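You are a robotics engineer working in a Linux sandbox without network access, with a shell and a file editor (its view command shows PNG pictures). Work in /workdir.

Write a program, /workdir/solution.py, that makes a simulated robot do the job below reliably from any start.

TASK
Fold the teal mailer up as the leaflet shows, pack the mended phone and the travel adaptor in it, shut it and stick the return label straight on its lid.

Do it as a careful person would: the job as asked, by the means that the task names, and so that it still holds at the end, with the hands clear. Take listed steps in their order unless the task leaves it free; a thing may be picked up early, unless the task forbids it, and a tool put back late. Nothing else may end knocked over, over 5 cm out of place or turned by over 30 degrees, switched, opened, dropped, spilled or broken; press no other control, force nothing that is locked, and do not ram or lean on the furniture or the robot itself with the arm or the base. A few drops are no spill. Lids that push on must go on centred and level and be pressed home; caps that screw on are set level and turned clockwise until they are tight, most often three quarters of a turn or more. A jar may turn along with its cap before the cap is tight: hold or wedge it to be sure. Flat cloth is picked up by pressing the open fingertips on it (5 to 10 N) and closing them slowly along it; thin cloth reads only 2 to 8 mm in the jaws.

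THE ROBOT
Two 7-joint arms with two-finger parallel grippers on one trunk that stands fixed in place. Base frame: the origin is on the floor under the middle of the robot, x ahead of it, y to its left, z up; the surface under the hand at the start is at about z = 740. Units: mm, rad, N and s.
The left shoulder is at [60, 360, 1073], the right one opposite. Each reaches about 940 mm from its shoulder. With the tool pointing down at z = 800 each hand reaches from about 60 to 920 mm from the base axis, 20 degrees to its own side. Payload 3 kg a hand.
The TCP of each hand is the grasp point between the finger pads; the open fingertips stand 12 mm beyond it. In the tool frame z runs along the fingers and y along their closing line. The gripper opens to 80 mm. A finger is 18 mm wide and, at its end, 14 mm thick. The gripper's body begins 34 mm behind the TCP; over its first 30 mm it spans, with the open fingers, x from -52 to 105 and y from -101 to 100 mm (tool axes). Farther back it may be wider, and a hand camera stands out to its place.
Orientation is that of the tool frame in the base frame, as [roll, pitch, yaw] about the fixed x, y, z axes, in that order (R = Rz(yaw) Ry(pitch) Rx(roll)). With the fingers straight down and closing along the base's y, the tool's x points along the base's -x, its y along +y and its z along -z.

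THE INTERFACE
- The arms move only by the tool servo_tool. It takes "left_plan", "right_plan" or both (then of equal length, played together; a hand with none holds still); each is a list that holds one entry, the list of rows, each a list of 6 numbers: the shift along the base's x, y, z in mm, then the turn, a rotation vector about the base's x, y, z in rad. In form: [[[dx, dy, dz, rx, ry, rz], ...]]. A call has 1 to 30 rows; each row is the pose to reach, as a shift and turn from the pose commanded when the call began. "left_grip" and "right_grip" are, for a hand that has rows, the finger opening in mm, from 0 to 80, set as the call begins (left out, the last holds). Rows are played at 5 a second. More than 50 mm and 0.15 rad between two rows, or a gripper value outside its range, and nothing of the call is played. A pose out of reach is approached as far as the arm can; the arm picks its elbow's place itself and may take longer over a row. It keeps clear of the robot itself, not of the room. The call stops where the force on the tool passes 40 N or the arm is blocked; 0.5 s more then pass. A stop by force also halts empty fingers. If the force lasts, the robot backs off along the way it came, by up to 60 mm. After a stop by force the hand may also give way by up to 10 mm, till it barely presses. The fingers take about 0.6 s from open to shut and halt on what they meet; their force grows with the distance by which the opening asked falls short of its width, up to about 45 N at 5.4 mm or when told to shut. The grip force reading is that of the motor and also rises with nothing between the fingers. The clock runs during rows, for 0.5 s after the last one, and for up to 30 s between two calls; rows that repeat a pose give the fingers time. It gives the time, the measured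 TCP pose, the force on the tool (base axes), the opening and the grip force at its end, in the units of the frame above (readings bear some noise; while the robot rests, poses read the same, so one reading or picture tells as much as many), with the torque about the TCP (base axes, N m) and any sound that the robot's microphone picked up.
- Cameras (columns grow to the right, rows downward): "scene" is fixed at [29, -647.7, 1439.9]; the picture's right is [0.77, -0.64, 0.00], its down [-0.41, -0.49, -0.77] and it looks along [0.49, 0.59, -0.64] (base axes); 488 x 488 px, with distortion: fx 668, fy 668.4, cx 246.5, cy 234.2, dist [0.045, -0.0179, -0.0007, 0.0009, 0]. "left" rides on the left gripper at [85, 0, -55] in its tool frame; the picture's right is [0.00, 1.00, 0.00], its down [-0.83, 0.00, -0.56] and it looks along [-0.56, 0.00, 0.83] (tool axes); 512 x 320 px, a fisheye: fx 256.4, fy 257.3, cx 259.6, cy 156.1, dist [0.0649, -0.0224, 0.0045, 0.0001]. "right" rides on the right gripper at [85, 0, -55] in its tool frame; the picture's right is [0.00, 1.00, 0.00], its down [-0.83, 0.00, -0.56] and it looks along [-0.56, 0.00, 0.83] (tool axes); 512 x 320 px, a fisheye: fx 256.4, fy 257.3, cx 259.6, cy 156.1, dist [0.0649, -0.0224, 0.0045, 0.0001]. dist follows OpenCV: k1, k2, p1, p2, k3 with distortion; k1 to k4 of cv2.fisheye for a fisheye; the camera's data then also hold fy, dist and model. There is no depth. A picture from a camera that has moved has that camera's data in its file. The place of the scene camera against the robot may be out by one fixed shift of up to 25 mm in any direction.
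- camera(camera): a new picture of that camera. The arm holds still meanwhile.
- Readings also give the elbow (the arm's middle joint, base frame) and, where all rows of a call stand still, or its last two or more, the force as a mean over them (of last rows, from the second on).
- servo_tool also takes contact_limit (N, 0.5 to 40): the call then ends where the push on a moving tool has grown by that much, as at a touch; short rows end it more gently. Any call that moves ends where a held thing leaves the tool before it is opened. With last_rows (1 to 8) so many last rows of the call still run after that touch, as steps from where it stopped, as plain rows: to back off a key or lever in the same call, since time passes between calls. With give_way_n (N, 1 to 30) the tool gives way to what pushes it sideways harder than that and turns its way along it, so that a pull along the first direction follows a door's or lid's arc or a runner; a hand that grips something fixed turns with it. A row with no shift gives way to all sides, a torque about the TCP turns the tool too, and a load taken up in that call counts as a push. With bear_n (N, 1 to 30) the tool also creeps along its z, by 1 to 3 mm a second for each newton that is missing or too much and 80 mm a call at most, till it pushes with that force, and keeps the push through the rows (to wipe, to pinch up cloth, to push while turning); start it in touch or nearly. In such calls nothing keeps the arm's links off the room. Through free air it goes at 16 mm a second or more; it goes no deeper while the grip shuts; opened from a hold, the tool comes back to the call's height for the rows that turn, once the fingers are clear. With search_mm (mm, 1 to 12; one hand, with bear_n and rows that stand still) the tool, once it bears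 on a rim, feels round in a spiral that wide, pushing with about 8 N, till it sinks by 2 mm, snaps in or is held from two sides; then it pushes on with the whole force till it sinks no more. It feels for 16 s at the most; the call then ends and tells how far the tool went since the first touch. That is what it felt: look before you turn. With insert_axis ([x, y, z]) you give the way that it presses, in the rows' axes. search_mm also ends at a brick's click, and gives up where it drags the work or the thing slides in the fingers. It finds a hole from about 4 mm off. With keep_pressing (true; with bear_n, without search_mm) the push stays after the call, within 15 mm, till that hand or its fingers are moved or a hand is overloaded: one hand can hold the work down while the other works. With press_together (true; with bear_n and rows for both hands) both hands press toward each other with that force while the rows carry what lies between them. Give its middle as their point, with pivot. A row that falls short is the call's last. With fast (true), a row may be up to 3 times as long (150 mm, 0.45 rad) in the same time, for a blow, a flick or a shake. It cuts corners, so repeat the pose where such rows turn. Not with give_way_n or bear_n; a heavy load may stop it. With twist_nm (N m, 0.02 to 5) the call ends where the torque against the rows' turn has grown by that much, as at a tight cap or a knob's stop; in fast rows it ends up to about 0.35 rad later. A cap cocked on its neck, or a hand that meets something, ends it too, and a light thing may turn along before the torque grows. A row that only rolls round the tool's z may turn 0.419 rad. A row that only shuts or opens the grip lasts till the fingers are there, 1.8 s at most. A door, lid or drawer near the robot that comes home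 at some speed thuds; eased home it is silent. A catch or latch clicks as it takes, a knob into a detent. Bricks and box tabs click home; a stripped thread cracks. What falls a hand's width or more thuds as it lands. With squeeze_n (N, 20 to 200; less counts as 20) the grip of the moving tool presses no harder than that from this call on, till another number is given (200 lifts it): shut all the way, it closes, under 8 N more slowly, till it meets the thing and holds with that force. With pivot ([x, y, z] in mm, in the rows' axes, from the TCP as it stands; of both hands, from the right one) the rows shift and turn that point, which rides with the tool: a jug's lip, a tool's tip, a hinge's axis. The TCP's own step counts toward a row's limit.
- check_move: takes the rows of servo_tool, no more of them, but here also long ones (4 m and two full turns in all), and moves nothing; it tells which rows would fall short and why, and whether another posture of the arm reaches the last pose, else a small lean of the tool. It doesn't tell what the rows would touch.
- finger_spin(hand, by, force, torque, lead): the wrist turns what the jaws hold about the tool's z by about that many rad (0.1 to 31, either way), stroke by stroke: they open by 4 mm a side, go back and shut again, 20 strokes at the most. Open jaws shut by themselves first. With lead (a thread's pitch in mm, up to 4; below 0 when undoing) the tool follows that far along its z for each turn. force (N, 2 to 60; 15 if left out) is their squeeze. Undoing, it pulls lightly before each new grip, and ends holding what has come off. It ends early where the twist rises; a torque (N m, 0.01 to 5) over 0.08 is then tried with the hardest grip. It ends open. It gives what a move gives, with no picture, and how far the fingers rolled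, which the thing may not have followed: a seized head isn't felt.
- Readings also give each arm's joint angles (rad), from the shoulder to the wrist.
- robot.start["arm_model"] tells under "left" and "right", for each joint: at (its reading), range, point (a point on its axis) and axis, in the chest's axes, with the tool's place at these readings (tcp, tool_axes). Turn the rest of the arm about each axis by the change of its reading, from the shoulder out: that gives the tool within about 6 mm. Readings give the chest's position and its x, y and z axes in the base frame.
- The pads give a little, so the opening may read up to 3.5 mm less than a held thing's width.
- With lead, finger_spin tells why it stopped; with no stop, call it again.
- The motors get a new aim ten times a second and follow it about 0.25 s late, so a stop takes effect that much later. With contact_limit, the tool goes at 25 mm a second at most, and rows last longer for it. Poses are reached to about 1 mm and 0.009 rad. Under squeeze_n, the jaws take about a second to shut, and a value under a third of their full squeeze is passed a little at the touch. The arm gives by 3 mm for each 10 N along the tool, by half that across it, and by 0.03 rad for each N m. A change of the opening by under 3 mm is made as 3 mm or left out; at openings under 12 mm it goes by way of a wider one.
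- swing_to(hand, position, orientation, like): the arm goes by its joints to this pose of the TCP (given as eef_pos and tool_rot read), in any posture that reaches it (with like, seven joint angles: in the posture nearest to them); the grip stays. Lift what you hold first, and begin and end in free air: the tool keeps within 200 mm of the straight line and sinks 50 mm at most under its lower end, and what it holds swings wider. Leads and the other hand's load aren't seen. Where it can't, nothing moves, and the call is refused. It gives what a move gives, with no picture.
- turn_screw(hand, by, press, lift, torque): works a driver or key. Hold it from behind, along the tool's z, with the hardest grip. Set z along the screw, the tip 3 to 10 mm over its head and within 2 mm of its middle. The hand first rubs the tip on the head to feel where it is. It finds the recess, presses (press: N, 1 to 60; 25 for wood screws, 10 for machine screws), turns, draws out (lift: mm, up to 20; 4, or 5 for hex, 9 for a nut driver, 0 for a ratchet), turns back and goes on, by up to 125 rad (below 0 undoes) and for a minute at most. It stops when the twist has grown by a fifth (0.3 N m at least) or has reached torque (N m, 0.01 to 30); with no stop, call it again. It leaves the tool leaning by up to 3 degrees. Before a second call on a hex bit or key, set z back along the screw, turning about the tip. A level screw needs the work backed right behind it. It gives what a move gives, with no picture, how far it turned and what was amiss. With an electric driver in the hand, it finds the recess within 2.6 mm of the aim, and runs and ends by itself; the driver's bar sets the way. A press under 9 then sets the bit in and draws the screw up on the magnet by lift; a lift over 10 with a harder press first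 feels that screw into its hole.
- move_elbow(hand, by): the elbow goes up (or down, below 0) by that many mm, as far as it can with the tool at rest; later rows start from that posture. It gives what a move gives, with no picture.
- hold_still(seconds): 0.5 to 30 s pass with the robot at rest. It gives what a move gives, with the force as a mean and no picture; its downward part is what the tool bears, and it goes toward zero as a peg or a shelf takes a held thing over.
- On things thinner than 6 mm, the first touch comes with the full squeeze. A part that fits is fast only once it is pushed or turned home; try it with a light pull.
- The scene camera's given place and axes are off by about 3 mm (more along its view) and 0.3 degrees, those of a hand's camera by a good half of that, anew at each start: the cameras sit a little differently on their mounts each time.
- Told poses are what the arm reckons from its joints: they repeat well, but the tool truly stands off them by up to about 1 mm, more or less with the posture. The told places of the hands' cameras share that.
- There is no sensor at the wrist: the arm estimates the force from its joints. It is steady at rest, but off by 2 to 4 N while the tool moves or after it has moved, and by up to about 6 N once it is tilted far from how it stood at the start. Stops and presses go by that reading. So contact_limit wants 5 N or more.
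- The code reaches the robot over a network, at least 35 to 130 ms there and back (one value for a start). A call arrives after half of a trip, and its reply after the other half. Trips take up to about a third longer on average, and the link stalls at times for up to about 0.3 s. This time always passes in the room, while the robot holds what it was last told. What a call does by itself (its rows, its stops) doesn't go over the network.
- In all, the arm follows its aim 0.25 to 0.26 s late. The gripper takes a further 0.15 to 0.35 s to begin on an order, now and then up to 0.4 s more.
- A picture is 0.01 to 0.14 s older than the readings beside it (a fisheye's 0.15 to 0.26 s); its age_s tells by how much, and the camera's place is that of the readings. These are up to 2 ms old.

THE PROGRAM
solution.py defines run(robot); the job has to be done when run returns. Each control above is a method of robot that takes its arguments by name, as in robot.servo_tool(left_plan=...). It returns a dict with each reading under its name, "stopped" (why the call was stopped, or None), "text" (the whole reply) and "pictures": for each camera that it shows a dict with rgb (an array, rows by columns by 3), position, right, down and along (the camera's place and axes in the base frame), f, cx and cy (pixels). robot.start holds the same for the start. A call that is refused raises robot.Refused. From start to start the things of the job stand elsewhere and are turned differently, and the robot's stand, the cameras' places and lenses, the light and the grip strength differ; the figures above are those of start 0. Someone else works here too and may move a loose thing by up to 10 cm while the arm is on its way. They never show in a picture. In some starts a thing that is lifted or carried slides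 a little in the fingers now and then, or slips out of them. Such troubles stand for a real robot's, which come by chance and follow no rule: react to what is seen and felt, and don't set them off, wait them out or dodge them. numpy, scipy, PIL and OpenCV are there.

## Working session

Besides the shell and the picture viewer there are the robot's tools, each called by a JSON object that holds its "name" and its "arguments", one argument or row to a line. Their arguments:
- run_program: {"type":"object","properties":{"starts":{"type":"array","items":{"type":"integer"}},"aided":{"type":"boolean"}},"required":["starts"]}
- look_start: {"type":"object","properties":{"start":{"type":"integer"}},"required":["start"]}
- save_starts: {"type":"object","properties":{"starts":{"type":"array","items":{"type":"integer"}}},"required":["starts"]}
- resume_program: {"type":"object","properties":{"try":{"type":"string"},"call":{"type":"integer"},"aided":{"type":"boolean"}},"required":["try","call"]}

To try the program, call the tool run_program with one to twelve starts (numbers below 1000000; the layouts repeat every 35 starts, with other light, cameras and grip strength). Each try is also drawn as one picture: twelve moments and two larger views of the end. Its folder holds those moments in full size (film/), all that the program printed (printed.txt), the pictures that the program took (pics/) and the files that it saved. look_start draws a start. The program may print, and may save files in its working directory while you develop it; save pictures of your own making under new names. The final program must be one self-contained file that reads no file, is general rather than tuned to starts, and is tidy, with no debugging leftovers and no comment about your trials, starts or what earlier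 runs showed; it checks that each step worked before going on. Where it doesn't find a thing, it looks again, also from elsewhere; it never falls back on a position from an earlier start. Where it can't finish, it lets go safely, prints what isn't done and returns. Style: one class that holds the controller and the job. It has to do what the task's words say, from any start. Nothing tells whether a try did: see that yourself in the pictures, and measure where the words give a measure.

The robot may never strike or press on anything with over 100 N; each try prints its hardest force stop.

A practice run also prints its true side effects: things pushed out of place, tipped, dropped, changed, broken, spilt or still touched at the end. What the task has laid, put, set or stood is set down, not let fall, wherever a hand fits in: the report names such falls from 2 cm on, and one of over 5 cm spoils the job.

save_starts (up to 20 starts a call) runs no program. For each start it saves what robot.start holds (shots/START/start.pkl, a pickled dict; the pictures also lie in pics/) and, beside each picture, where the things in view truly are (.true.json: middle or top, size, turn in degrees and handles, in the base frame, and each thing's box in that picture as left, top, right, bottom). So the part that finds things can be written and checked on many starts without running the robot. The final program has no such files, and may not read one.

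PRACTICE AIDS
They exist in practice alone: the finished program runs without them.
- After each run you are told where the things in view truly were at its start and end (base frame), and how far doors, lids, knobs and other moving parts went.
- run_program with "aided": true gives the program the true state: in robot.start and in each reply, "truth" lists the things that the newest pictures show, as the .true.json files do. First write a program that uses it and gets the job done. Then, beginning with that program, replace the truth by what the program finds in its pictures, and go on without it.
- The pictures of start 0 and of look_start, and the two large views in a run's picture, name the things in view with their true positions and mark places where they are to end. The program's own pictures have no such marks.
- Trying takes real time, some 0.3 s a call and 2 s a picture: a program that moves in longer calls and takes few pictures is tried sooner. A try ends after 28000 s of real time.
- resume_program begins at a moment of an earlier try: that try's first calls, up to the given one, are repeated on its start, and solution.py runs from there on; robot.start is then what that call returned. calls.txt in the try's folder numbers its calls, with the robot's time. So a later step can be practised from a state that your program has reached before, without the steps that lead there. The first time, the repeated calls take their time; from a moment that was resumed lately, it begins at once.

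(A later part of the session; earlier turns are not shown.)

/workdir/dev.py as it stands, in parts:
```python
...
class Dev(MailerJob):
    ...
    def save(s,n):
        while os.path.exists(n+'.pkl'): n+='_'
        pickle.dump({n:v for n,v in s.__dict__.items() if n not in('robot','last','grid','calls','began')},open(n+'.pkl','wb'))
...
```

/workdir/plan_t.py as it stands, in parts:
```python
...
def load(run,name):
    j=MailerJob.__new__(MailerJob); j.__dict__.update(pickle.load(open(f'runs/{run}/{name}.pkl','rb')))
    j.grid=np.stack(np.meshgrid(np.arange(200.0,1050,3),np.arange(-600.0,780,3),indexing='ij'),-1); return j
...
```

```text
truly, parts that move: teal mailer tuck flap turns from 90 (shut) to 0 (open) degrees: -0 at the start, -0 to 123 on the way, 88.1 at the end; teal mailer left lid wing turns from 90 (shut) to 0 (open) degrees: 0 at the start, -14.1 to 172 on the way, 92.2 at the end; teal mailer lid turns from 90 (shut) to 0 (open) degrees: -0 at the start, -66.3 to 91.5 on the way, 91.5 at the end; teal mailer front wall turns from 90 (shut) to 0 (open) degrees: 0 at the start, -2.6 to 122.6 on the way, 89.2 at the end; teal mailer right front ear turns from 90 (shut) to 0 (open) degrees: -0 at the start, -0.5 to 133.2 on the way, 89.4 at the end; teal mailer left back ear turns from 90 (shut) to 0 (open) degrees: 0 at the start, -0.5 to 147.6 on the way, 89.5 at the end; teal mailer back wall turns from 90 (shut) to 0 (open) degrees: -0 at the start, -0.3 to 138 on the way, 91.2 at the end; teal mailer left front ear turns from 90 (shut) to 0 (open) degrees: -0 at the start, -0.4 to 147.2 on the way, 89.4 at the end
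The mailer is folded, packed, shut and labelled.

start 10531: the program ran to its end; ended at 1260 s after 881 calls; force stops 3, the hardest at 40 N; side effects: none; picture: runs/164_start10531/film.png
truly, at the start (base frame, mm): teal mailer middle [559.0, 95.0, 741.0], turned -85.0 degrees; mended phone middle [440.0, 311.0, 748.0], turned 17.0 degrees; teal mailer inside top [563.0, 95.0, 743.0], turned -85.0 degrees; travel adaptor middle [573.0, 496.0, 751.0], turned 6.0 degrees; return label middle [439.0, -282.0, 815.0], turned -62.0 degrees; teal mailer right inner wall middle [576.0, -93.0, 741.0], turned to -0.0 degrees (shut 90.0, open 0.0); teal mailer right wall top middle [573.0, -59.0, 741.0], turned to -0.0 degrees (shut 90.0, open 0.0); teal mailer right outer wall middle [570.0, -25.0, 741.0], turned to -0.0 degrees (shut 90.0, open 0.0); teal mailer left inner wall middle [542.0, 283.0, 741.0], turned to -0.0 degrees (shut 90.0, open 0.0); label feeder middle [484.0, -258.0, 777.0], turned -62.0 degrees; teal mailer right front ear middle [488.0, -20.0, 741.0], turned to -0.0 degrees (shut 90.0, open 0.0); teal mailer right back ear middle [650.0, -5.0, 741.0], turned to 0.0 degrees (shut 90.0, open 0.0); teal mailer left wall top middle [545.0, 249.0, 741.0], turned to -0.0 degrees (shut 90.0, open 0.0); teal mailer left outer wall middle [548.0, 214.0, 741.0], turned to -0.0 degrees (shut 90.0, open 0.0); teal mailer left front ear middle [468.0, 195.0, 741.0], turned to -0.0 degrees (shut 90.0, open 0.0); teal mailer right lid wing middle [732.0, 10.0, 741.0], turned to 0.0 degrees (shut 90.0, open 0.0)
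truly, at the end (base frame, mm): teal mailer middle [531.0, 74.0, 741.0], turned -92.0 degrees; return label middle [529.0, 53.0, 804.0], turned -91.0 degrees; label feeder middle [484.0, -258.0, 777.0], turned -62.0 degrees; teal mailer left wall top middle [534.0, 159.0, 804.0], turned to 90.9 degrees (shut 90.0, open 0.0); teal mailer left outer wall middle [534.0, 162.0, 773.0], turned to 89.6 degrees (shut 90.0, open 0.0); teal mailer left lid wing middle [536.0, 150.0, 779.0], turned to 90.4 degrees (shut 90.0, open 0.0); teal mailer left inner wall middle [534.0, 155.0, 774.0], turned to 88.5 degrees (shut 90.0, open 0.0); teal mailer left front ear middle [505.0, 160.0, 772.0], turned to 89.4 degrees (shut 90.0, open 0.0); teal mailer right wall top middle [528.0, -12.0, 805.0], turned to 89.6 degrees (shut 90.0, open 0.0); teal mailer lid middle [532.0, 74.0, 802.0], turned to 91.5 degrees (shut 90.0, open 0.0); laptop disk middle [518.0, -525.0, 797.0], turned 0.0 degrees; teal mailer right outer wall middle [528.0, -15.0, 773.0], turned to 89.6 degrees (shut 90.0, open 0.0); teal mailer right lid wing middle [530.0, -4.0, 779.0], turned to 89.7 degrees (shut 90.0, open 0.0); teal mailer right inner wall middle [528.0, -8.0, 774.0], turned to 89.7 degrees (shut 90.0, open 0.0); teal mailer back wall middle [582.0, 72.0, 773.0], turned to 91.2 degrees (shut 90.0, open 0.0); teal mailer front wall middle [479.0, 75.0, 773.0], turned to 89.2 degrees (shut 90.0, open 0.0)
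truly, parts that move: teal mailer right inner wall turns from 90 (shut) to 0 (open) degrees: -0 at the start, -0 to 111 on the way, 89.7 at the end; teal mailer right wall top turns from 90 (shut) to 0 (open) degrees: -0 at the start, -0.1 to 92.2 on the way, 89.6 at the end; teal mailer right outer wall turns from 90 (shut) to 0 (open) degrees: -0 at the start, -1.7 to 90.4 on the way, 89.6 at the end; teal mailer left inner wall turns from 90 (shut) to 0 (open) degrees: -0 at the start, -0 to 112 on the way, 88.5 at the end; teal mailer right front ear turns from 90 (shut) to 0 (open) degrees: -0 at the start, -0 to 136.5 on the way, 89.4 at the end; teal mailer right back ear turns from 90 (shut) to 0 (open) degrees: 0 at the start, -1.2 to 145.8 on the way, 89.5 at the end; teal mailer left wall top turns from 90 (shut) to 0 (open) degrees: -0 at the start, -0 to 99.4 on the way, 90.9 at the end; teal mailer left outer wall turns from 90 (shut) to 0 (open) degrees: -0 at the start, -0 to 90.4 on the way, 89.6 at the end
Trouble while trying to fold the front wall: stopped in row 3 (left hand): the force on the tool passed its limit at 40 N (the readings are from after the stop); the commanded pose is now the measured one
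The mailer is folded, packed, shut and labelled.
```

View /workdir/runs/164_start10524/film.png

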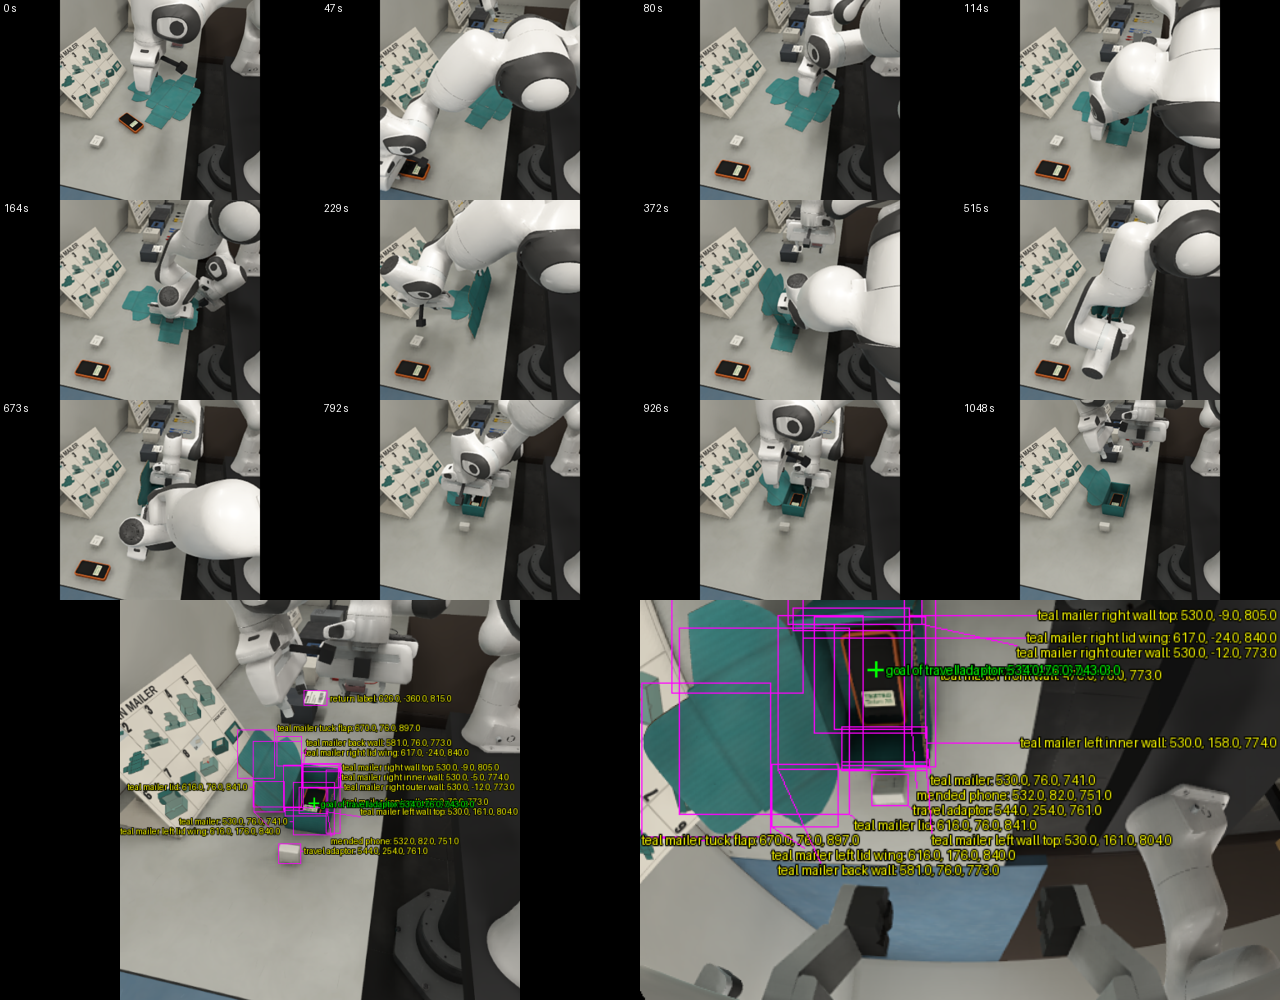

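```bash
cd /workdir && sed -n 1,125p src/e_job.py
```

```text
    # ---------------------------------------------------------------- holding the mailer

    def look(self, hand, **changes):
        """Measures the mailer with a free hand's camera, from that hand's side.

        Folds that have just been made are given as (likely angle, doubt); side_ is that side.
        """
        changes = {name.replace('side_', hand + '_').replace('_', ' '): value
                   for name, value in changes.items()}
        for place in (at(115, 15, 240), at(130, 50, 280), at(100, -10, 260)):
            self.reach(hand, [mirror(place @ tool(0, 8), SIDE[hand])], 80)
            if self.measure([self.picture(hand)], changes):
                return
        raise Trouble('the mailer does not look as it should')

    def demand(self, name, low, high):
        if not low <= self.folds[name] <= high:
            raise Trouble(f'the {name} panel stands at {self.folds[name]:.0f} degrees')

    def check_pinch(self, hand, low=1.2, high=5.5):
        if not low < self.width(hand) < high:
            raise Trouble(f'the {hand} hand has missed the card')

    def pin(self, hand, pose, force):
        """Presses the card onto the table with shut fingertips."""
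        self.reach(hand, [at(z=9) @ pose], 0)
        free = self.force(hand)[2]
        self.move(hand, at(z=-1.5) @ pose, step=3)
        deeper = np.clip((force - self.force(hand)[2] + free) / 3, 0, 5)
        self.move(hand, at(z=-1.5 - deeper) @ pose, step=1.5)

    @staticmethod
    def on_front(x, angle, up, camera=0, lean=0):
        """A grip on the front wall at that angle, x toward the left and up from its crease."""
        return (at(0, -51.5, 1.5) @ rz(180) @ rx(angle) @ at(x, up) @ rx(-90) @ ry(lean)
                @ tool(camera))

    def front_grip(self, hand, x, lean, up=46, angle=90):
        return mirror(self.on_front(x, angle, up, lean=lean), -SIDE[hand])

    def hold_front(self, hand, x=58, lean=17, up=46, then=()):
        """Sees to it that this hand, and it alone, pinches the front wall from above."""
        if self.holder == hand:
            return
        leaning = self.folds['front'] < 78
        angle = 70 if self.folds['front'] < 46 else 90 - 2 * leaning
        grip = self.front_grip(hand, x, lean, up, angle)
        wide = at(*leaning * vec(0, -14 * sind(angle), -14 * cosd(angle))) @ grip
        self.reach(hand, [at(z=50) @ wide, grip, *then], 66 if leaning else 38)
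        self.move(hand, at(z=-4) @ wide, step=20)
        free = self.force(hand)[2]
        with suppress(Trouble):  # shutting fingers reach farther and may press on the wall
            self.move(hand, [at(z=-2) @ wide, at(z=-1) @ grip], 0, step=5, hold=2)
        for _ in range(3):
            push = self.force(hand)[2] - free
            if push < 7 and self.width(hand) < 5 and not self.last['stopped']:
                break
            self.lift(hand, push / 3 + 2, 0, hold=3)
            self.jaws(hand, 6)
            self.move(hand, at(z=-1) @ grip, step=3)
            self.jaws(hand, 0)
        self.check_pinch(hand)
        if angle < 88:
            self.move(hand, [self.front_grip(hand, x, lean, up, a) for a in (80, 90)], step=10)
        self.let_go(OTHER[hand])
        self.holder, self.folds['front'] = hand, 90

    def release(self, hand, opening):
        """Opens from a hard pinch. Card can cling to a pad then; a gentle pinch mostly frees it."""
        held = self.width(hand)
        for spare in (-0.2, 0.3, -0.5, 0.5):
            self.jaws(hand, held + 12)
            self.jaws(hand, max(held + spare, 0))
            if 2 < self.last[hand + '_grasp_force'] < 25:
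                break
        self.jaws(hand, opening)

    def rock_loose(self, hand, opening):
        """Opens from a pinch while rocking the hand, which peels clinging card off its pad."""
        grip = self.here(hand)
        self.jaws(hand, self.width(hand) + 5.5)
        for angle in (15, -15, 0):
            with suppress(Trouble):
                self.move(hand, grip @ rx(angle), turn_step=5)
        self.jaws(hand, opening)

    def part(self, hand, opening, away):
        """Lets go of the card and moves away; the jaws then feel whether it has come along."""
        grip = self.here(hand)
        for loosen in (self.release, self.release, self.rock_loose) * 2:
            loosen(hand, opening)
            self.move(hand, away, step=15)
            self.jaws(hand, 0)
            if self.width(hand) < 1.2:
                return
            self.move(hand, grip, step=10)
        raise Trouble(f'the card clings to the {hand} hand')

    def let_go(self, hand):
        if self.holder == hand:
            self.part(hand, 26, at(0, -8, 38) @ self.here(hand))
            self.holder = None
            self.move(hand, at(0, -32, 32) @ self.here(hand))

    def shift_to(self, x, y):
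        """The motion, in its own frame, that sets the mailer square at a place."""
        return inv(self.box) @ at(x, y, self.TABLE) @ rz(-90)

    def drag(self, hand, y):
        shift = self.shift_to(530, y)
        if apart(shift, np.eye(4)) > 7:
            self.move(hand, shift @ self.here(hand), step=20, load=True)
            self.box = self.box @ shift

    @staticmethod
    def prod(hand, x, y, z, front=0, out=0):
        """Fingertips at a point on that hand's side, leaning to the front and outward."""
        return mirror(put((x, y, z), ry(out) @ rx(front) @ tool(270)), SIDE[hand])

    # ---------------------------------------------------------------- folding

    def crease_front(self):
        """Takes the front wall where it reaches over the edge and creases it."""
        hand = 'right'
```

```bash
cd /workdir && sed -n 255,520p src/e_job.py
```

```text
            return
        if hand == 'left' or self.folds[hand + ' top'] > 15:
            self.push_ears(hand)
        self.reach(hand, tips((194, -70, 70), (191, -20, 30), (125, -30, 94)), 0, 900)
        self.go({hand: tips((194, -70, 32)), other: at(0, 15, 62) @ held}, step=15)
        self.check_pinch(other)
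        self.move(hand, tips((194, -15, 30), (192, -15, 38)), step=15)
        self.check_pinch(other)
        self.go({hand: tips((190, -30, 42)), other: at(z=-3.5) @ held}, step=15)
        self.move(hand, tips((183, -30, 52), (168, -30, 68), (148, -30, 84), (125, -30, 94),
                             (104, -30, 96)), step=15, hold=20)
        self.move(hand, tips((131, -30, 96), (165, -30, 80), (175, -85, 80), (175, -85, 150)),
                  step=25)
        self.lift(other, -3.5, step=2, hold=2, contact_limit=12)
        self.move(other, at(z=self.pose(other)[2, 3] - self.TABLE - held[2, 3]) @ held)
        self.check_pinch(other)
        self.folds[hand + ' top'] = 35  # the flap bends there if its first crease has not given
        self.look(hand, side_outer=(45, 10), side_top=(0, 10))
        self.demand(hand + ' outer', 25, 80)

    def raise_right(self):
        self.hold_front('left')
        self.drag('left', self.right_line)
        self.raise_side('right')

    def clamp_left(self):
        """Gathers the front and back walls upright in the left jaws and presses the mailer down."""
        hand, bear = 'left', dict(bear_n=20, insert_axis=[0, 0, -1])

        def wedge(angle, roll):
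            corner = apply(at(-88, 51.5, 1.5) @ rx(angle - 90), vec(0, -38, 50.8))
            return put(corner, rx(-roll) @ mirror(ry(78) @ tool(180), -1), (-9, -45, 0))

        self.hold_front('right', 35, 0)
        self.look(hand)
        self.reach(hand, [at(-50, 0, 8) @ wedge(64, 16), at(z=8) @ wedge(64, 16), wedge(90, 0)], 62)
        self.move(hand, at(z=7) @ wedge(64, 16), step=15)
        self.move(hand, [wedge(a, 16) for a in range(64, 91, 2)] + [wedge(90, 0)],
                  step=3, turn_step=3, hold=3, **bear)
        self.move(hand, at(0, 3, -1.5) @ self.here(hand), 46, hold=6, keep_pressing=True, **bear)
        self.let_go('right')
        self.look('right', back=(89, 4))
        self.demand('back', 82, 97)
        self.clamp_height = self.pose('left')[2, 3]

    def roll_side(self, hand):
        """Rolls a side flap over the ears and down inside them."""
        def push(x, z, out):
            return self.prod(hand, x, -10, z, 4, out)

        def curl(x, z, out):
            return push(x, z, out) @ at(y=-27 * SIDE[hand])

        over = [curl(*way) for way in ((71, 93, 25), (63, 79, 25), (57, 68, 23), (52, 56, 15),
                                       (50, 42, 7))] + [self.prod(hand, 76, -10, 28)]
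        self.reach(hand, [push(225, 45, 35), push(135, 97, 22)] + over, 0)
        self.move(hand, [push(195, 55, 35), push(165, 80, 28), push(135, 95, 22),
                         push(112, 95, 22)], step=15)
        self.jaws(hand, 40)
        self.clicked = False
        self.move(hand, over[:-1], step=6, turn_step=4, contact_limit=16)
        if self.last['stopped']:
            self.move(hand, over[1], step=6, turn_step=4)
            if hand == 'right':
                self.ease_clamp()
            self.move(hand, over[2:-1], step=6, turn_step=4)
        self.folds.update({hand + ' outer': 52, hand + ' top': 35, hand + ' inner': 65})
        self.move(hand, over[-1], step=6, turn_step=4)
        if hand == 'right':
            for z in (12, 4):
                self.press_wall(hand, 76, z, step=2, hold=8)
            self.move(hand, over[-1], step=3)
        self.move(hand, self.prod(hand, 82, -10, 27), 24, step=2, hold=3)
        self.pinch_wall(hand)

    def pinch_wall(self, hand):
        """Squeezes a side wall flat; as its tab scrapes over the base, in several goes.

        Where the tab sticks, the shut jaws lean outward, so that the inner pad lifts it.
        """
        upright = self.prod(hand, 84.5, -10, 23)
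        for lean in (0, 0, 6, 6, 9, 9, 12, 0):
            with suppress(Trouble):
                self.move(hand, upright, step=2, hold=1)
                self.jaws(hand, 0, 4)
                if lean and self.width(hand) >= 11.5:
                    self.move(hand, self.prod(hand, 84.5, -10, 24, 0, lean), turn_step=2, hold=4)
                    self.move(hand, upright, turn_step=2, hold=4)
            if self.width(hand) < 11.5:
                break
            self.jaws(hand, 26)
        self.check_pinch(hand, 6, 14)

    def press_wall(self, hand, x, z, grip=None, step=1.5, hold=4):
        """Bears on a side wall with the palm. The arm yields inward and back, so its aim leads."""
        lead = max(22 - z, 0) * vec(0.22 if hand == 'right' else 0.12, -0.13)
        with suppress(Trouble):
            self.move(hand, self.prod(hand, *lead + (x, -10), z), grip, step=step, hold=hold)

    def seat_tab(self, hand):
        """Presses a wall's tab home with the palm; jaws that just fit keep it over its slot."""
        press = partial(self.press_wall, hand, 85)
        snug, opening = self.width(hand) + 1, 8.5
        for step in (9, 11, 12, 13, 14, 14):
            press(23, 14)
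            press(13)
            if not self.clicked:
                press(21.5, step=3)
                press(21.5, opening)
                press(11)
                if self.width(hand) > snug:
                    opening -= 0.7
                elif self.last[hand + '_grasp_force'] > 12:
                    opening += 0.5
            if not self.clicked:
                press(-6, step=step)
                press(12)
            press(23, 16, 3)
            if self.clicked:
                press(13)
                press(23, step=3)
                self.lift(hand, 69, 30)
                self.folds.update({f'{hand} {name}': 90 for name in
                                   ('outer', 'top', 'inner', 'front ear', 'back ear')}, back=90)
                return
            self.pinch_wall(hand)
        raise Trouble(f'the {hand} tab does not click home')

    def ease_clamp(self):
        """Lets the front and back walls lean out a little, so that the side wall fits between."""
        height = self.clamp_height + 2.3
        if self.pose('left')[2, 3] < height - 1:
            self.lift('left', max(self.force('left')[2], 0) / 3, hold=2)
            for _ in range(2):
                self.lift('left', height - self.pose('left')[2, 3], hold=2)
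            self.aim['left'] = self.pose('left')

    def roll_right(self):
        self.roll_side('right')
        self.ease_clamp()
        self.seat_tab('right')
        clamp = self.here('left')
        self.move('left', at(0, -3, 3) @ clamp, 58, hold=3)
        self.move('left', [at(-30, -3, 12) @ clamp, at(-60, -3, 60) @ clamp])
        self.home('left')
        self.look('right', side_outer=(90, 8), side_inner=(90, 8))
        self.demand('right outer', 84, 96)

    def raise_left(self):
        self.hold_front('right', up=50)
        self.drag('right', self.left_line)
        self.raise_side('left')

    def roll_left(self):
        self.roll_side('left')
        self.seat_tab('left')
        self.look('left', side_outer=(90, 8), side_inner=(90, 8))
        self.demand('left outer', 84, 96)

    # ---------------------------------------------------------------- packing

    def open_lid(self):
        """Bends the lid back with the hand's body, to make room for packing."""
        def tips(*ways):
            return [put((-40, y, z), ry(-8) @ tool(180)) for y, z in ways]

        self.hold_front('right', up=50)
        self.reach('left', tips((-62, 76), (10, 76), (10, 28)), 0)
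        self.move('left', tips((-20, 76), (10, 70), (10, 28)), step=10, hold=20)
        self.move('left', tips((10, 70), (-10, 110)), step=15)
        self.look('left', lid=(-44, 10))
        self.demand('lid', -80, -25)

    def pack(self, name, grips, way, bases):
        """Carries a thing into the box and sees that it lies there, on one of these heights."""
        way = [at(-170, 0, 50) @ way[0], at(z=60) @ way[0]] + way
        self.carry_thing(name, grips, lambda grip: list(self.box @ np.array(way)))
        self.look('left', lid=(-46, 10))
        inside, corners = vec(80, 50), THINGS[name][0] * np.array(rect(-1, 1, -1, 1))
        for place in (at(-70, -10, 170), at(-40, -20, 190), at(-90, -25, 160)):
            self.reach('left', [place @ tool(180, 5)], 80)
            views = [self.picture('left')]
            for base in bases:
                seen = self.find_thing(name, views, base, gap(self.grid, self.box, inside) < 0)
                if seen is not None and gap(apply(seen, corners), self.box, inside).max() < 6:
                    self.things[name] = seen
                    return
        raise Trouble(f'the {name} is not seen lying in the box')

    def pack_phone(self):
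        grip = put((-47, 0, 6), ry(-12) @ tool(180))
        way = [put((x, 0, z), ry(4) @ tool(180)) for x, z in ((-72, 88), (-50, 74), (-50, 37))]
        self.pack('phone', [rz(a) @ grip for a in (90, 270)], way, [3])

    def pack_adaptor(self):
        self.pack('adaptor', [put((0, 0, 13), tool(a)) for a in range(0, 360, 90)],
                  [put((-35, 11, z), tool(180)) for z in (85, 50, 33)], [19, 3])

    # ---------------------------------------------------------------- shutting

    @staticmethod
    def lid(angle):
        """The lid's frame (y up the lid, z out of its inside), 0 upright and 90 shut."""
        return at(0, 51.5, 64.5) @ rx(90 + angle)

    def fold_wing(self, hand, leaning):
        """Sweeps a wing over with one finger from behind and squeezes it onto the lid."""
        crease = at(76.9, 58) @ rz(-90)
        attitude = self.lid(-4) @ crease @ rz(18) @ rx(-90) @ tool(180)
        attitude[:3, 3] = 0
        finger = (0, np.sign(attitude[:3, 1] @ self.lid(-4)[:3, 2]) * 35, 12)

        def tip(angle, out, ahead):
            point = apply(self.lid(angle) @ crease, vec(0, out, ahead))
            return mirror(put(point, attitude, finger), SIDE[hand])

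        path = [tip(leaning, 75, -16), tip(leaning, 33, -16), tip((leaning - 4) / 2, 33, -5)]
        path += [tip(-4, *way) for way in ((33, 5), (24, 22), (8, 32), (-8, 33), (-22, 30))]
        if self.folds[hand + ' wing'] > 55:
            return
        self.reach(hand, path, 56)
        self.move(hand, path[1:4], step=12)
        self.move(hand, path[4:], step=8)
        self.move(hand, tip(-4, -22, 33), 0, hold=40)
        self.jaws(hand, 64)
        self.withdraw(hand, 70)
        self.look(hand, side_wing=(100, 8), lid=(-22, 10))
        self.demand(hand + ' wing', 55, 130)

    def square_wing(self, hand):
        """Pinches a wing square to the lid."""
        pinch = self.prod(hand, 77, 52, 133, 12)
        self.reach(hand, [at(0, -8, 40) @ pinch, pinch], 44)
        self.move(hand, pinch, step=15)
        self.move(hand, pinch, 0, hold=3)
        self.check_pinch(hand)
        self.release(hand, 44)
        self.move(hand, at(0, -8, 40) @ pinch, step=15)
        self.folds[hand + ' wing'] = 90

    def left_wing(self):
        self.hold_front('right', up=50)
        self.fold_wing('left', -52)
        self.square_wing('left')

    def right_wing(self):
        if self.holder != 'left':
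            self.let_go('right')
            self.home('right')
            self.look('left', lid=(-24, 10))
            self.hold_front('left', 35, 0, 53)
        self.fold_wing('right', -35)

    def hold_side(self):
        """Changes to a hold on the left wall, out of the way of the lid and its flap."""
        hand = 'left'
        self.demand('lid', -80, 12)
        self.let_go('right')
        self.home('right')
        self.let_go(hand)
        self.look(hand, lid=(-22, 10))
        grip = self.prod(hand, 85, -24, 42, 25)
        self.reach(hand, [at(z=45) @ grip, grip], 28)
        self.move(hand, grip, step=10)
        self.jaws(hand, 0)
        self.check_pinch(hand, 6, 14)
```

```bash
cd /workdir && head -3 runs/164_start10524/calls.txt | cut -c1-250; awk '{print}' runs/164_start10524/calls.txt | sed -n '500,575p' | cut -c1-190; ls runs/164_start10524/pics | tail -70 | tr '\n' ' '
```

```text
1 2.0 s servo_tool
2 2.0 s camera
3 2.1 s camera
500 773.3 s servo_tool
501 773.4 s camera
502 775.1 s check_move
503 776.7 s servo_tool
504 779.2 s swing_to
505 779.3 s check_move
506 781.1 s servo_tool
507 781.8 s servo_tool
508 781.9 s camera
509 783.4 s servo_tool
510 783.4 s camera
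511 785.3 s servo_tool
512 787.1 s servo_tool
513 788.1 s servo_tool
514 791.6 s servo_tool
515 793.0 s servo_tool
516 793.0 s check_move
517 794.4 s servo_tool
518 794.5 s camera
519 795.1 s check_move
520 796.5 s servo_tool
521 799.3 s swing_to
522 799.4 s check_move
523 800.6 s servo_tool
524 800.7 s camera
525 803.2 s swing_to
526 803.3 s check_move
527 804.1 s servo_tool
528 804.1 s camera
529 807.0 s swing_to
530 807.1 s check_move
531 807.9 s servo_tool
532 807.9 s camera
533 810.9 s swing_to
534 811.0 s check_move
535 811.7 s servo_tool
536 811.8 s camera
537 814.0 s swing_to
538 814.1 s check_move
539 814.9 s servo_tool
540 814.9 s camera
541 817.0 s servo_tool
542 820.1 s swing_to
543 820.1 s check_move
544 821.5 s servo_tool
545 821.5 s camera
546 823.0 s check_move
547 824.4 s servo_tool
548 827.0 s swing_to
549 827.0 s check_move
550 828.8 s servo_tool
551 829.6 s servo_tool
552 829.6 s camera
553 830.2 s check_move
554 832.0 s servo_tool
555 833.5 s swing_to
556 833.6 s check_move
557 834.3 s servo_tool
558 834.4 s camera
559 836.9 s swing_to
560 837.0 s check_move
561 837.7 s servo_tool
562 837.8 s camera
563 840.8 s swing_to
564 840.9 s check_move
565 841.7 s servo_tool
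566 841.7 s camera
567 844.8 s swing_to
568 844.8 s check_move
569 845.6 s servo_tool
570 845.6 s camera
571 849.8 s swing_to
572 849.9 s check_move
573 851.7 s servo_tool
574 852.4 s servo_tool
575 852.5 s camera
649_left.json 649_left.png 653_left.json 653_left.png 658_left.json 658_left.png 662_left.json 662_left.png 667_left.json 667_left.png 673_left.json 673_left.png 677_left.json 677_left.png 681_left.json 681_left.png 686_left.json 686_left.png 692_left.json 692_left.png 696_left.json 696_left.png 700_left.json 700_left.png 706_left.json 706_left.png 712_left.json 712_left.png 716_left.json 716_left.png 720_left.json 720_left.png 724_left.json 724_left.png 728_left.json 728_left.png 733_left.json 733_left.png 740_left.json 740_left.png 746_left.json 746_left.png 750_left.json 750_left.png 755_left.json 755_left.png 759_left.json 759_left.png 763_left.json 763_left.png 768_left.json 768_left.png 774_left.json 774_left.png 778_left.json 778_left.png 782_left.json 782_left.png 787_left.json 787_left.png 793_left.json 793_left.png 797_left.json 797_left.png 801_left.json 801_left.png 805_left.json 805_left.png 810_left.json 810_left.png 
```

```bash
cd /workdir && grep -n "THINGS" -A4 src/a_head.py | head -20; grep -n "    def " src/c_eyes.py src/d_scene.py src/b_arms.py | cut -c1-130; sed -n '/def find_thing/,/^    def [a-z_]*(self.*):$/p' src/c_eyes.py | head -80
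```

```text
174:THINGS = {'phone': (vec(28.5, 60), 8, 16, 'orange'),
175-          'adaptor': (vec(21, 23), 4, 22, 'bright'),
176-          'label': (vec(44, 32), 1, 75.3, 'bright')}
177-
178-
src/c_eyes.py:3:    def hand_balls(self, hand, own):
src/c_eyes.py:17:    def view_of(self, hand, picture):
src/c_eyes.py:36:    def picture(self, hand):
src/c_eyes.py:39:    def project(self, view, points):
src/c_eyes.py:47:    def in_sight(self, view, points):
src/c_eyes.py:60:    def sample(self, views, colour, points):
src/c_eyes.py:70:    def chart(self, views, colour, height):
src/c_eyes.py:75:    def match(self, chart, weights, radius, yaws):
src/c_eyes.py:89:    def cover(self, view, faces):
src/c_eyes.py:99:    def edges(self, view, faces, colour, reach):
src/c_eyes.py:110:        def profile(image, offsets, scale=1):
src/c_eyes.py:133:    def fit(self, views, model, spread, colour, reaches=(16, 12, 8, 5, 4, 3, 3)):
src/c_eyes.py:143:            def outward(state):
src/c_eyes.py:164:    def mailer_faces(pose, folds):
src/c_eyes.py:173:    def find_blank(self, views):
src/c_eyes.py:186:    def calibrate(self, views):
src/c_eyes.py:188:        def model(x):
src/c_eyes.py:196:    def find_thing(self, name, views, base=0, within=None):
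src/c_eyes.py:204:        def band(p, low, high, middle=np.eye(4), size=half):
src/c_eyes.py:211:            def weights(p):
src/c_eyes.py:216:            def weights(p):
src/c_eyes.py:226:            def weights(p):
src/c_eyes.py:233:    def fit_thing(self, name, views, pose):
src/c_eyes.py:242:    def fit_mailer(self, views, pose, folds, changes):
src/c_eyes.py:248:        def state(x):
src/c_eyes.py:254:    def search_mailer(self, views, folds):
src/c_eyes.py:259:        def covered(pose):
src/c_eyes.py:269:    def measure(self, views, changes):
src/d_scene.py:3:    def look_down(self, places, tilt=22, height=1110):
src/d_scene.py:15:    def overview(self, x=500, y=20):
src/d_scene.py:18:    def locate_blank(self):
src/d_scene.py:28:    def survey(self):
src/d_scene.py:44:    def map_table(self, views):
src/d_scene.py:49:        def step_in(values, places, low, high):
src/d_scene.py:69:    def footprint(self, name):
src/d_scene.py:75:    def occupied(self, names, blank=False):
src/d_scene.py:84:    def distance_from(self, mask):
src/d_scene.py:87:    def clearance(self, points, names):
src/d_scene.py:93:    def spot(self, name, views):
src/d_scene.py:101:    def seek(self, name, views):
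src/d_scene.py:116:    def best_grip(self, name, grips, onward):
src/d_scene.py:121:        def worth(grip):
src/d_scene.py:132:    def width_of(name):
src/d_scene.py:135:    def sits_well(self, name, grip):
src/d_scene.py:145:    def in_box(self, name):
src/d_scene.py:149:    def pick(self, name, grips, onward):
src/d_scene.py:183:    def carry_thing(self, name, grips, onward):
src/d_scene.py:207:    def lay_out(self):
src/d_scene.py:215:    def work_area(self):
src/d_scene.py:222:    def park(self, name):
src/d_scene.py:241:        def onward(grip):
src/d_scene.py:258:    def nook(x, y, camera, slack, z=0):
src/d_scene.py:263:    def nooks_for(self, poses):
src/d_scene.py:292:    def next_stroke(self, goal):
src/d_scene.py:301:        def branch(state, strokes, first):
src/d_scene.py:331:    def tug(self):
src/d_scene.py:345:    def slide(self, plan, poses):
src/d_scene.py:347:        def tips(slack, z):
src/d_scene.py:365:    def bring_blank(self):
src/b_arms.py:6:    def __init__(self, robot):
src/b_arms.py:30:    def pose(self, hand):
src/b_arms.py:35:    def here(self, hand):
src/b_arms.py:39:    def force(self, hand):
src/b_arms.py:42:    def width(self, hand):
src/b_arms.py:45:    def rows_along(self, paths, step, turn_step):
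src/b_arms.py:65:    def go(self, paths, grips=None, step=45, turn_step=8, hold=0, frame=None, load=False,
src/b_arms.py:108:    def make_way(self, hand):
src/b_arms.py:114:    def move(self, hand, path, grip=None, **options):
src/b_arms.py:117:    def jaws(self, hand, grip, hold=3):
src/b_arms.py:123:    def lift(self, hand, by, grip=None, **options):
src/b_arms.py:126:    def withdraw(self, hand, by):
src/b_arms.py:129:    def rise(self, hand, height):
src/b_arms.py:141:    def links(self, hand, joints):
src/b_arms.py:157:    def track(self, hand, joints, pose, rounds):
src/b_arms.py:169:    def arm_balls(self, hand, joints):
src/b_arms.py:177:    def postures_for(self, hand, path):
src/b_arms.py:213:    def can_follow(self, hand, path):
src/b_arms.py:219:    def swing(self, hand, pose, posture, splits=0):
src/b_arms.py:243:    def bend_elbow(self, hand, pose):
src/b_arms.py:250:    def poise(self, hand, path, height):
src/b_arms.py:268:    def reach(self, hand, path, grip=None, height=None, frame=None):
src/b_arms.py:279:    def home(self, hand):
    def find_thing(self, name, views, base=0, within=None):
        """The pose of the phone, the adaptor or the label, or None if the views don't show it.

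        It lies base above the table, and within a mask of the chart if one is given.
        """
        half, _, height, colour = THINGS[name]
        chart = self.chart(views, colour, base + height)

        def band(p, low, high, middle=np.eye(4), size=half):
            inside = (gap(p, middle, size) > low) & (gap(p, middle, size) <= high)
            return inside / inside.sum()

        if name == 'phone':
            chart, yaws, least = np.clip(chart / 0.3, 0, 1), range(0, 180, 6), 0.25

            def weights(p):
                return band(p, -4, 1) - band(p, -99, -9) - band(p, 14, 24)
        elif name == 'label':
            chart, yaws, least = np.clip(chart - 0.8, -0.4, 0.3), range(-180, 1, 5), 0.25

            def weights(p):
                feeder = band(p, -99, -3, at(0, 51), vec(60, 59)) * (gap(p, np.eye(4), half) > 4)
                return band(p, -99, -2) - feeder / feeder.sum()
        else:
            plain = (chart > 0.55) & (self.chart(views, 'teal', base + height) < 0.08)
            level = cv2.blur(np.where(plain, chart, 0), (41, 41))
            level /= cv2.blur(plain * 1.0, (41, 41)) + 1e-6
            chart = np.where(plain, np.clip(chart / (level + 1e-6) - 1, -0.1, 0.3), 0)
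            yaws, least = range(0, 180, 10), 0.07

            def weights(p):
                return band(p, -99, -2) - band(p, 3, 14)
        if within is not None:
            chart = np.where(within, chart, 0)
        score, pose = self.match(chart, weights, 130 if name == 'label' else 90, yaws)
        return self.fit_thing(name, views, pose @ at(z=base)) if score > least else None

    def fit_thing(self, name, views, pose):
```

```bash
cd /workdir && sed -n 1,16p src/d_scene.py; sed -n 66,256p src/d_scene.py; sed -n 233,241p src/c_eyes.py; sed -n 133,162p src/c_eyes.py
```

```text
    # ---------------------------------------------------------------- the table

    def look_down(self, places, tilt=22, height=1110):
        """Pictures from high above; places gives x, y and the camera's azimuth for each hand."""
        poses = {}
        for hand, (x, y, azimuth) in places.items():
            shoulder = vec(60, -360 * SIDE[hand])
            out = vec(x, y) - shoulder
            place = shoulder + out * min(1, 670 / norm(out))
            poses[hand] = at(*place, height) @ tool(azimuth, tilt)
            self.rise(hand, 950)
        self.go(poses, dict.fromkeys(places, 80), frame=np.eye(4))
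        return [self.picture(hand) for hand in places]

    def overview(self, x=500, y=20):
        return self.look_down({hand: (x, y - side * 220, 180) for hand, side in SIDE.items()})
        blocked = np.maximum.accumulate(blocked) > 0
        self.room = self.distance_from(blocked) - self.distance_from(~blocked)

    def footprint(self, name):
        """The pose and half sizes of the rectangle that a thing takes, or the label's feeder."""
        if name == 'label':
            return self.things[name] @ at(y=39), vec(60, 72)
        return self.things[name], THINGS[name][0]

    def occupied(self, names, blank=False):
        mask = np.zeros(self.grid.shape[:2], np.uint8)
        for face in self.mailer_faces(self.box, self.folds) if blank else ():
            cells = (face[:, :2] - self.grid[0, 0]) / self.CELL
            cv2.fillPoly(mask, [cells[:, ::-1].round().astype(np.int32)], 1)
        for name in names:
            mask |= gap(self.grid, *self.footprint(name)) < 0
        return mask > 0

    def distance_from(self, mask):
        return cv2.distanceTransform((~mask).astype(np.uint8), cv2.DIST_L2, 5) * self.CELL

    def clearance(self, points, names):
        """How far points are from the named things and from what stands at the back."""
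        cells = np.moveaxis((points - self.grid[0, 0]) / self.CELL, -1, 0)
        return np.min([map_coordinates(self.room, cells, order=1, mode='nearest')]
                      + [gap(points, *self.footprint(name)) for name in names], 0)

    def spot(self, name, views):
        """Where a loose thing lies on the table in these views, or None."""
        within = self.room > 0
        if name != 'label':
            others = [other for other in self.things if other != name]
            within &= self.top & (self.distance_from(self.occupied(others)) > 3)
        return self.find_thing(name, views, within=within)

    def seek(self, name, views):
        """Finds a loose thing in the views, or else in new ones from other places."""
        hand = 'right' if name == 'label' else 'left'
        for x, y in ((560, 300), (680, 250), (460, 420), (680, 450), (560, 100), (None, None)):
            pose = self.spot(name, views)
            if pose is not None:
                return pose
            if x is not None:
                lookout = at(x, -SIDE[hand] * y, 1060) @ tool(180, 20)
                self.reach(hand, [lookout], 80, frame=np.eye(4))
                views = [self.picture(hand)]
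        raise Trouble(f'the {name} is not to be seen')

    # ---------------------------------------------------------------- the phone and the adaptor

    def best_grip(self, name, grips, onward):
        """Of grips (in a thing's frame), the one with the most room for fingers, hand and arm."""
        others = [other for other in ('phone', 'adaptor') if other != name and other in self.things]
        half = self.width_of(name) / 2

        def worth(grip):
            pose = self.things[name] @ grip
            fingers = apply(pose, raised(loop(rect(-10, 10, -half - 26, half + 26)), 0))[:, :2]
            body = apply(pose, raised(loop(HAND), -34))[:, :2]
            return (min(self.clearance(fingers, others).min(), 10) / 10
                    + min(self.clearance(body, ['label']).min(), 0) / 100
                    + self.postures_for('left', [pose @ at(z=-150), pose] + onward(grip))[0][1])

        return max(grips, key=worth)

    @staticmethod
    def width_of(name):
        return 2 * THINGS[name][0][0] + 2

    def sits_well(self, name, grip):
        """Whether a thing is in the left jaws, and the phone sticks out no farther than meant."""
        if abs(self.width('left') - self.width_of(name) + 2) >= 6:
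            return False
        if name != 'phone':
            return True
        beyond = np.array(list(product(range(-40, 41, 2), range(70, 130, 3), [0])))
        points = apply(self.pose('left') @ inv(grip), beyond * np.sign(grip[1, 0]))
        return (self.sample([self.picture('left')], 'orange', points) > 0.2).mean() < 0.03

    def in_box(self, name):
        return (self.folds.get('left inner', 0) > 70
                and gap(self.things[name][:2, 3], self.box, vec(88, 53)) < 0)

    def pick(self, name, grips, onward):
        """Takes a thing with the left hand and lifts it; gives the grip in the thing's frame.

        onward(grip) is the way that the hand is to go with it.
        """
        hand, world = 'left', np.eye(4)
        for _ in range(6):
            grip = self.best_grip(name, grips, onward)
            pose = self.things[name] @ grip
            self.reach(hand, [at(z=110) @ pose, pose, at(z=80) @ pose] + onward(grip), 80,
                       frame=world)
            for above in (110, 32):
                self.move(hand, at(z=above) @ self.things[name] @ grip, frame=world)
                views = [self.picture(hand)]
                seen = self.fit_thing(name, views, self.things[name])
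                if seen is None:
                    self.things[name] = self.seek(name, views)
                    break
                self.things[name] = seen
            else:
                pose = self.things[name] @ grip
                self.move(hand, pose, min(self.width_of(name) + 22, 80), step=6, frame=world,
                          contact_limit=12)
                if not self.last['stopped']:
                    self.jaws(hand, 0)
                    self.lift(hand, 12, step=6)
                    if self.sits_well(name, grip):
                        return grip
                    self.lift(hand, -12, step=6, contact_limit=8)
                self.jaws(hand, 80)
                self.lift(hand, 130)
                self.things[name] = self.seek(name, [self.picture(hand)])
        raise Trouble(f'the {name} could not be gripped')

    def carry_thing(self, name, grips, onward):
        """Picks a thing up and takes it along its way, anew if it slips out."""
        for _ in range(4):
            if self.in_box(name):
                return
            grip = self.pick(name, grips, onward)
            way = onward(grip)
            try:
                self.move('left', [at(z=30) @ self.aim['left']] + way[:-1], step=30,
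                          frame=np.eye(4), load=True)
                self.move('left', way[-1], step=7, frame=np.eye(4), load=True)
            except Trouble:
                self.jaws('left', 0)
                if self.width('left') > 10:
                    raise
            if self.width('left') > 10:
                self.jaws('left', self.width_of(name) + 6, 4)
                self.things[name] = way[-1] @ inv(grip)
                self.lift('left', 90)
                return
            self.rise('left', 950)
            self.things[name] = self.seek(name, [self.picture('left')])
        raise Trouble(f'the {name} keeps slipping out')

    def lay_out(self):
        """Chooses where to fold: clear of the feeder, for work from the left and from the right."""
        pose, half = self.footprint('label')
        feeder = apply(pose, loop(rect(-half[0], half[0], -half[1], half[1])))
        self.left_line = max(80, feeder[:, 1].max() + 255)
        self.right_line = max(140, self.left_line, *(feeder[feeder[:, 0] < 640, 1] + 390))
        self.turn_spot = vec(self.edge + 170, max(self.left_line, 100))

    def work_area(self):
        """The distance of each place on the table from what the folding sweeps."""
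        x, y = np.moveaxis(self.grid, -1, 0)
        folding = (x < 630) & (y < max(self.right_line + 235, self.left_line + 345))
        turning = norm(self.grid - self.turn_spot, axis=-1) < 250
        return self.distance_from(folding | turning | (y < self.right_line + 140))

    def park(self, name):
        """Moves a thing out of the way of the folding, if it lies in it."""
        half, work = THINGS[name][0], self.work_area()
        if work[self.occupied([name])].min() > 12:
            return
        others = [other for other in self.things if other != name]
        x, y = np.moveaxis(self.grid, -1, 0)
        rooms = ((work, 20), (self.distance_from(~self.top), 30), (self.room, 70),
                 (self.distance_from(self.occupied([], blank=True)), 25),
                 (self.distance_from(self.occupied(others)), 45))
        ease = np.min([distance - wanted for distance, wanted in rooms], 0)
        ease = np.minimum(ease, 800 - np.hypot(x - 60, y - 360)).astype(np.float32)
        choices = []
        for yaw, size in ((0, half), (90, half[::-1])):
            least = cv2.erode(ease, np.ones((2 * size / self.CELL + 1).astype(int), np.uint8))
            score = np.minimum(least, 10) + (x + y) / 100
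            choices.append((score.max(), flat(*self.grid.reshape(-1, 2)[score.argmax()], yaw)))
        goal = at(z=self.TABLE) @ max(choices, key=lambda choice: choice[0])[1]

        def onward(grip):
            end = min((goal @ rz(a) @ grip for a in (0, 180)), key=lambda end: (
                abs(yaw_of(end) % 360 - 150)
                + abs(yaw_of(end) % 360 - yaw_of(self.things[name] @ grip) % 360) / 2))
            middle = between(self.things[name] @ grip, end, 0.5)
            return [at(z=42) @ middle, at(z=42) @ end, at(z=8) @ end, at(z=0.5) @ end]

        grips = [put((0, along, 5), tool(azimuth)) for azimuth in (90, 270)
                 for along in ((0, -35, 35) if name == 'phone' else (0,))]
        if name == 'adaptor':
            grips += [put((0, 0, 5), tool(azimuth)) for azimuth in (0, 180)]
        self.carry_thing(name, grips, onward)
        self.things[name] = self.seek(name, [self.picture('left')])

    # ---------------------------------------------------------------- bringing the blank

    def fit_thing(self, name, views, pose):
        half, radius, height, colour = THINGS[name]
        outline = loop(rounded(*half, radius), 3)
        levels = (height, 2) if name == 'phone' else (height,)
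        x, share = self.fit(
            views, lambda x: [apply(pose @ flat(*x), raised(outline, z)) for z in levels],
            (5, 5, 8), 'dark' if name == 'phone' else colour, (6, 5, 4, 3, 3))
        return pose @ flat(*x) if share > 0.45 else None

    def fit(self, views, model, spread, colour, reaches=(16, 12, 8, 5, 4, 3, 3)):
        """Fits model(x), a list of faces, to its outline in the views; x is 0 +- spread.

        Gives x and the share of the outline that lies where it should.
        """
        x, prior = np.zeros(len(spread)), np.diag(1 / np.square(spread))
        for reach in reaches:
            faces = model(x)
            found = [self.edges(view, faces, colour, reach) for view in views]

            def outward(state):
                points = np.vstack(model(state))
                return np.concatenate([(self.project(view, points[index]) * normals).sum(1)
                                       for view, (index, normals, _, _) in zip(views, found)])

            now = outward(x)
            slopes = np.array([(outward(x + d) - now) / 0.05 for d in np.eye(len(x)) * 0.05]).T
            offsets, change = np.concatenate([f[2] for f in found]), np.zeros(len(x))
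            for _ in range(6):
                miss = offsets - slopes @ change
                weighted = slopes.T / (1 + (miss / (reach / 4)) ** 2) ** 2 / reach
                known = weighted @ slopes + prior
                change = np.linalg.solve(known, weighted @ offsets - prior @ x)
            x = x + change
        model(x)
        share = (np.abs(miss) < 1.5).sum() / max(sum(f[3] for f in found), 20)
        return x, share

    # ---------------------------------------------------------------- finding things
```

```bash
cd /workdir && python3 - <<'E'
import pickle,numpy as np
c=pickle.load(open('runs/164_start10524/calls.pkl','rb'))
print(type(c),len(c))
x=c[510] if isinstance(c,list) else None
print(str(x)[:900] if x is not None else list(c.keys()))
E
ls *.py | tr '\n' ' '; ls runs/164_start10524/pics | grep png | sed -n '20,60p' | tr '\n' ' '
```

```text
ak.py arms.py bring.py cal_t.py cl.py clr.py ctl.py dev.py devlib.py e1.py e2.py e3.py e4.py e5.py ed.py exp.py exp0.py exp1.py final_v1.py final_v2.py final_v3.py fitc.py foot.py g1.py g2.py hy_t.py jl.py job.py job_D.py job_h2.py job_keep.py job_s10.py job_s11.py job_s7a.py job_s7b.py job_s8a.py job_s9a.py job_s9b.py job_tent.py job_v1.py kin.py lg.py lib0.py loc.py mk.py mk2.py mom.py mont.py ms.py ms_t.py off.py plan_t.py plan_u.py po_t.py ps.py rc_t.py sim.py sm.py solution.py t1.py t10.py t2.py t3.py t3x.py t4.py t5.py t6.py t7.py t8.py t9.py t_ear.py t_vis.py t_vis2.py tr.py trace.py truth.py vis.py 037_left.png 043_left.png 052_left.png 053_right.png 063_left.png 064_right.png 076_left.png 077_right.png 087_left.png 088_right.png 101_left.png 102_right.png 112_left.png 113_right.png 125_left.png 126_right.png 135_left.png 136_right.png 149_left.png 150_right.png 196_right.png 228_left.png 271_left.png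 294_right.png 336_right.png 353_right.png 373_left.png 394_right.png 436_right.png 476_left.png 508_left.png 522_left.png 529_left.png 532_left.png 536_left.png 546_left.png 552_left.png 559_left.png 561_left.png 570_left.png 576_left.png Traceback (most recent call last):
  File "<stdin>", line 2, in <module>
FileNotFoundError: [Errno 2] No such file or directory: 'runs/164_start10524/calls.pkl'
```

```bash
cd /workdir && python3 - <<'E'
from PIL import Image, ImageDraw
import glob
fs=sorted(glob.glob('runs/164_start10524/pics/*_left.png'))
fs=[f for f in fs if int(f.split('/')[-1][:3])>=552][:12]
W=Image.new('RGB',(512*3,320*4))
for i,f in enumerate(fs):
    im=Image.open(f).convert('RGB'); ImageDraw.Draw(im).text((4,4),f.split('/')[-1],fill='yellow'); W.paste(im,(i%3*512,i//3*320))
W.save('/tmp/m.png')
E
```

```text
(no output)
```

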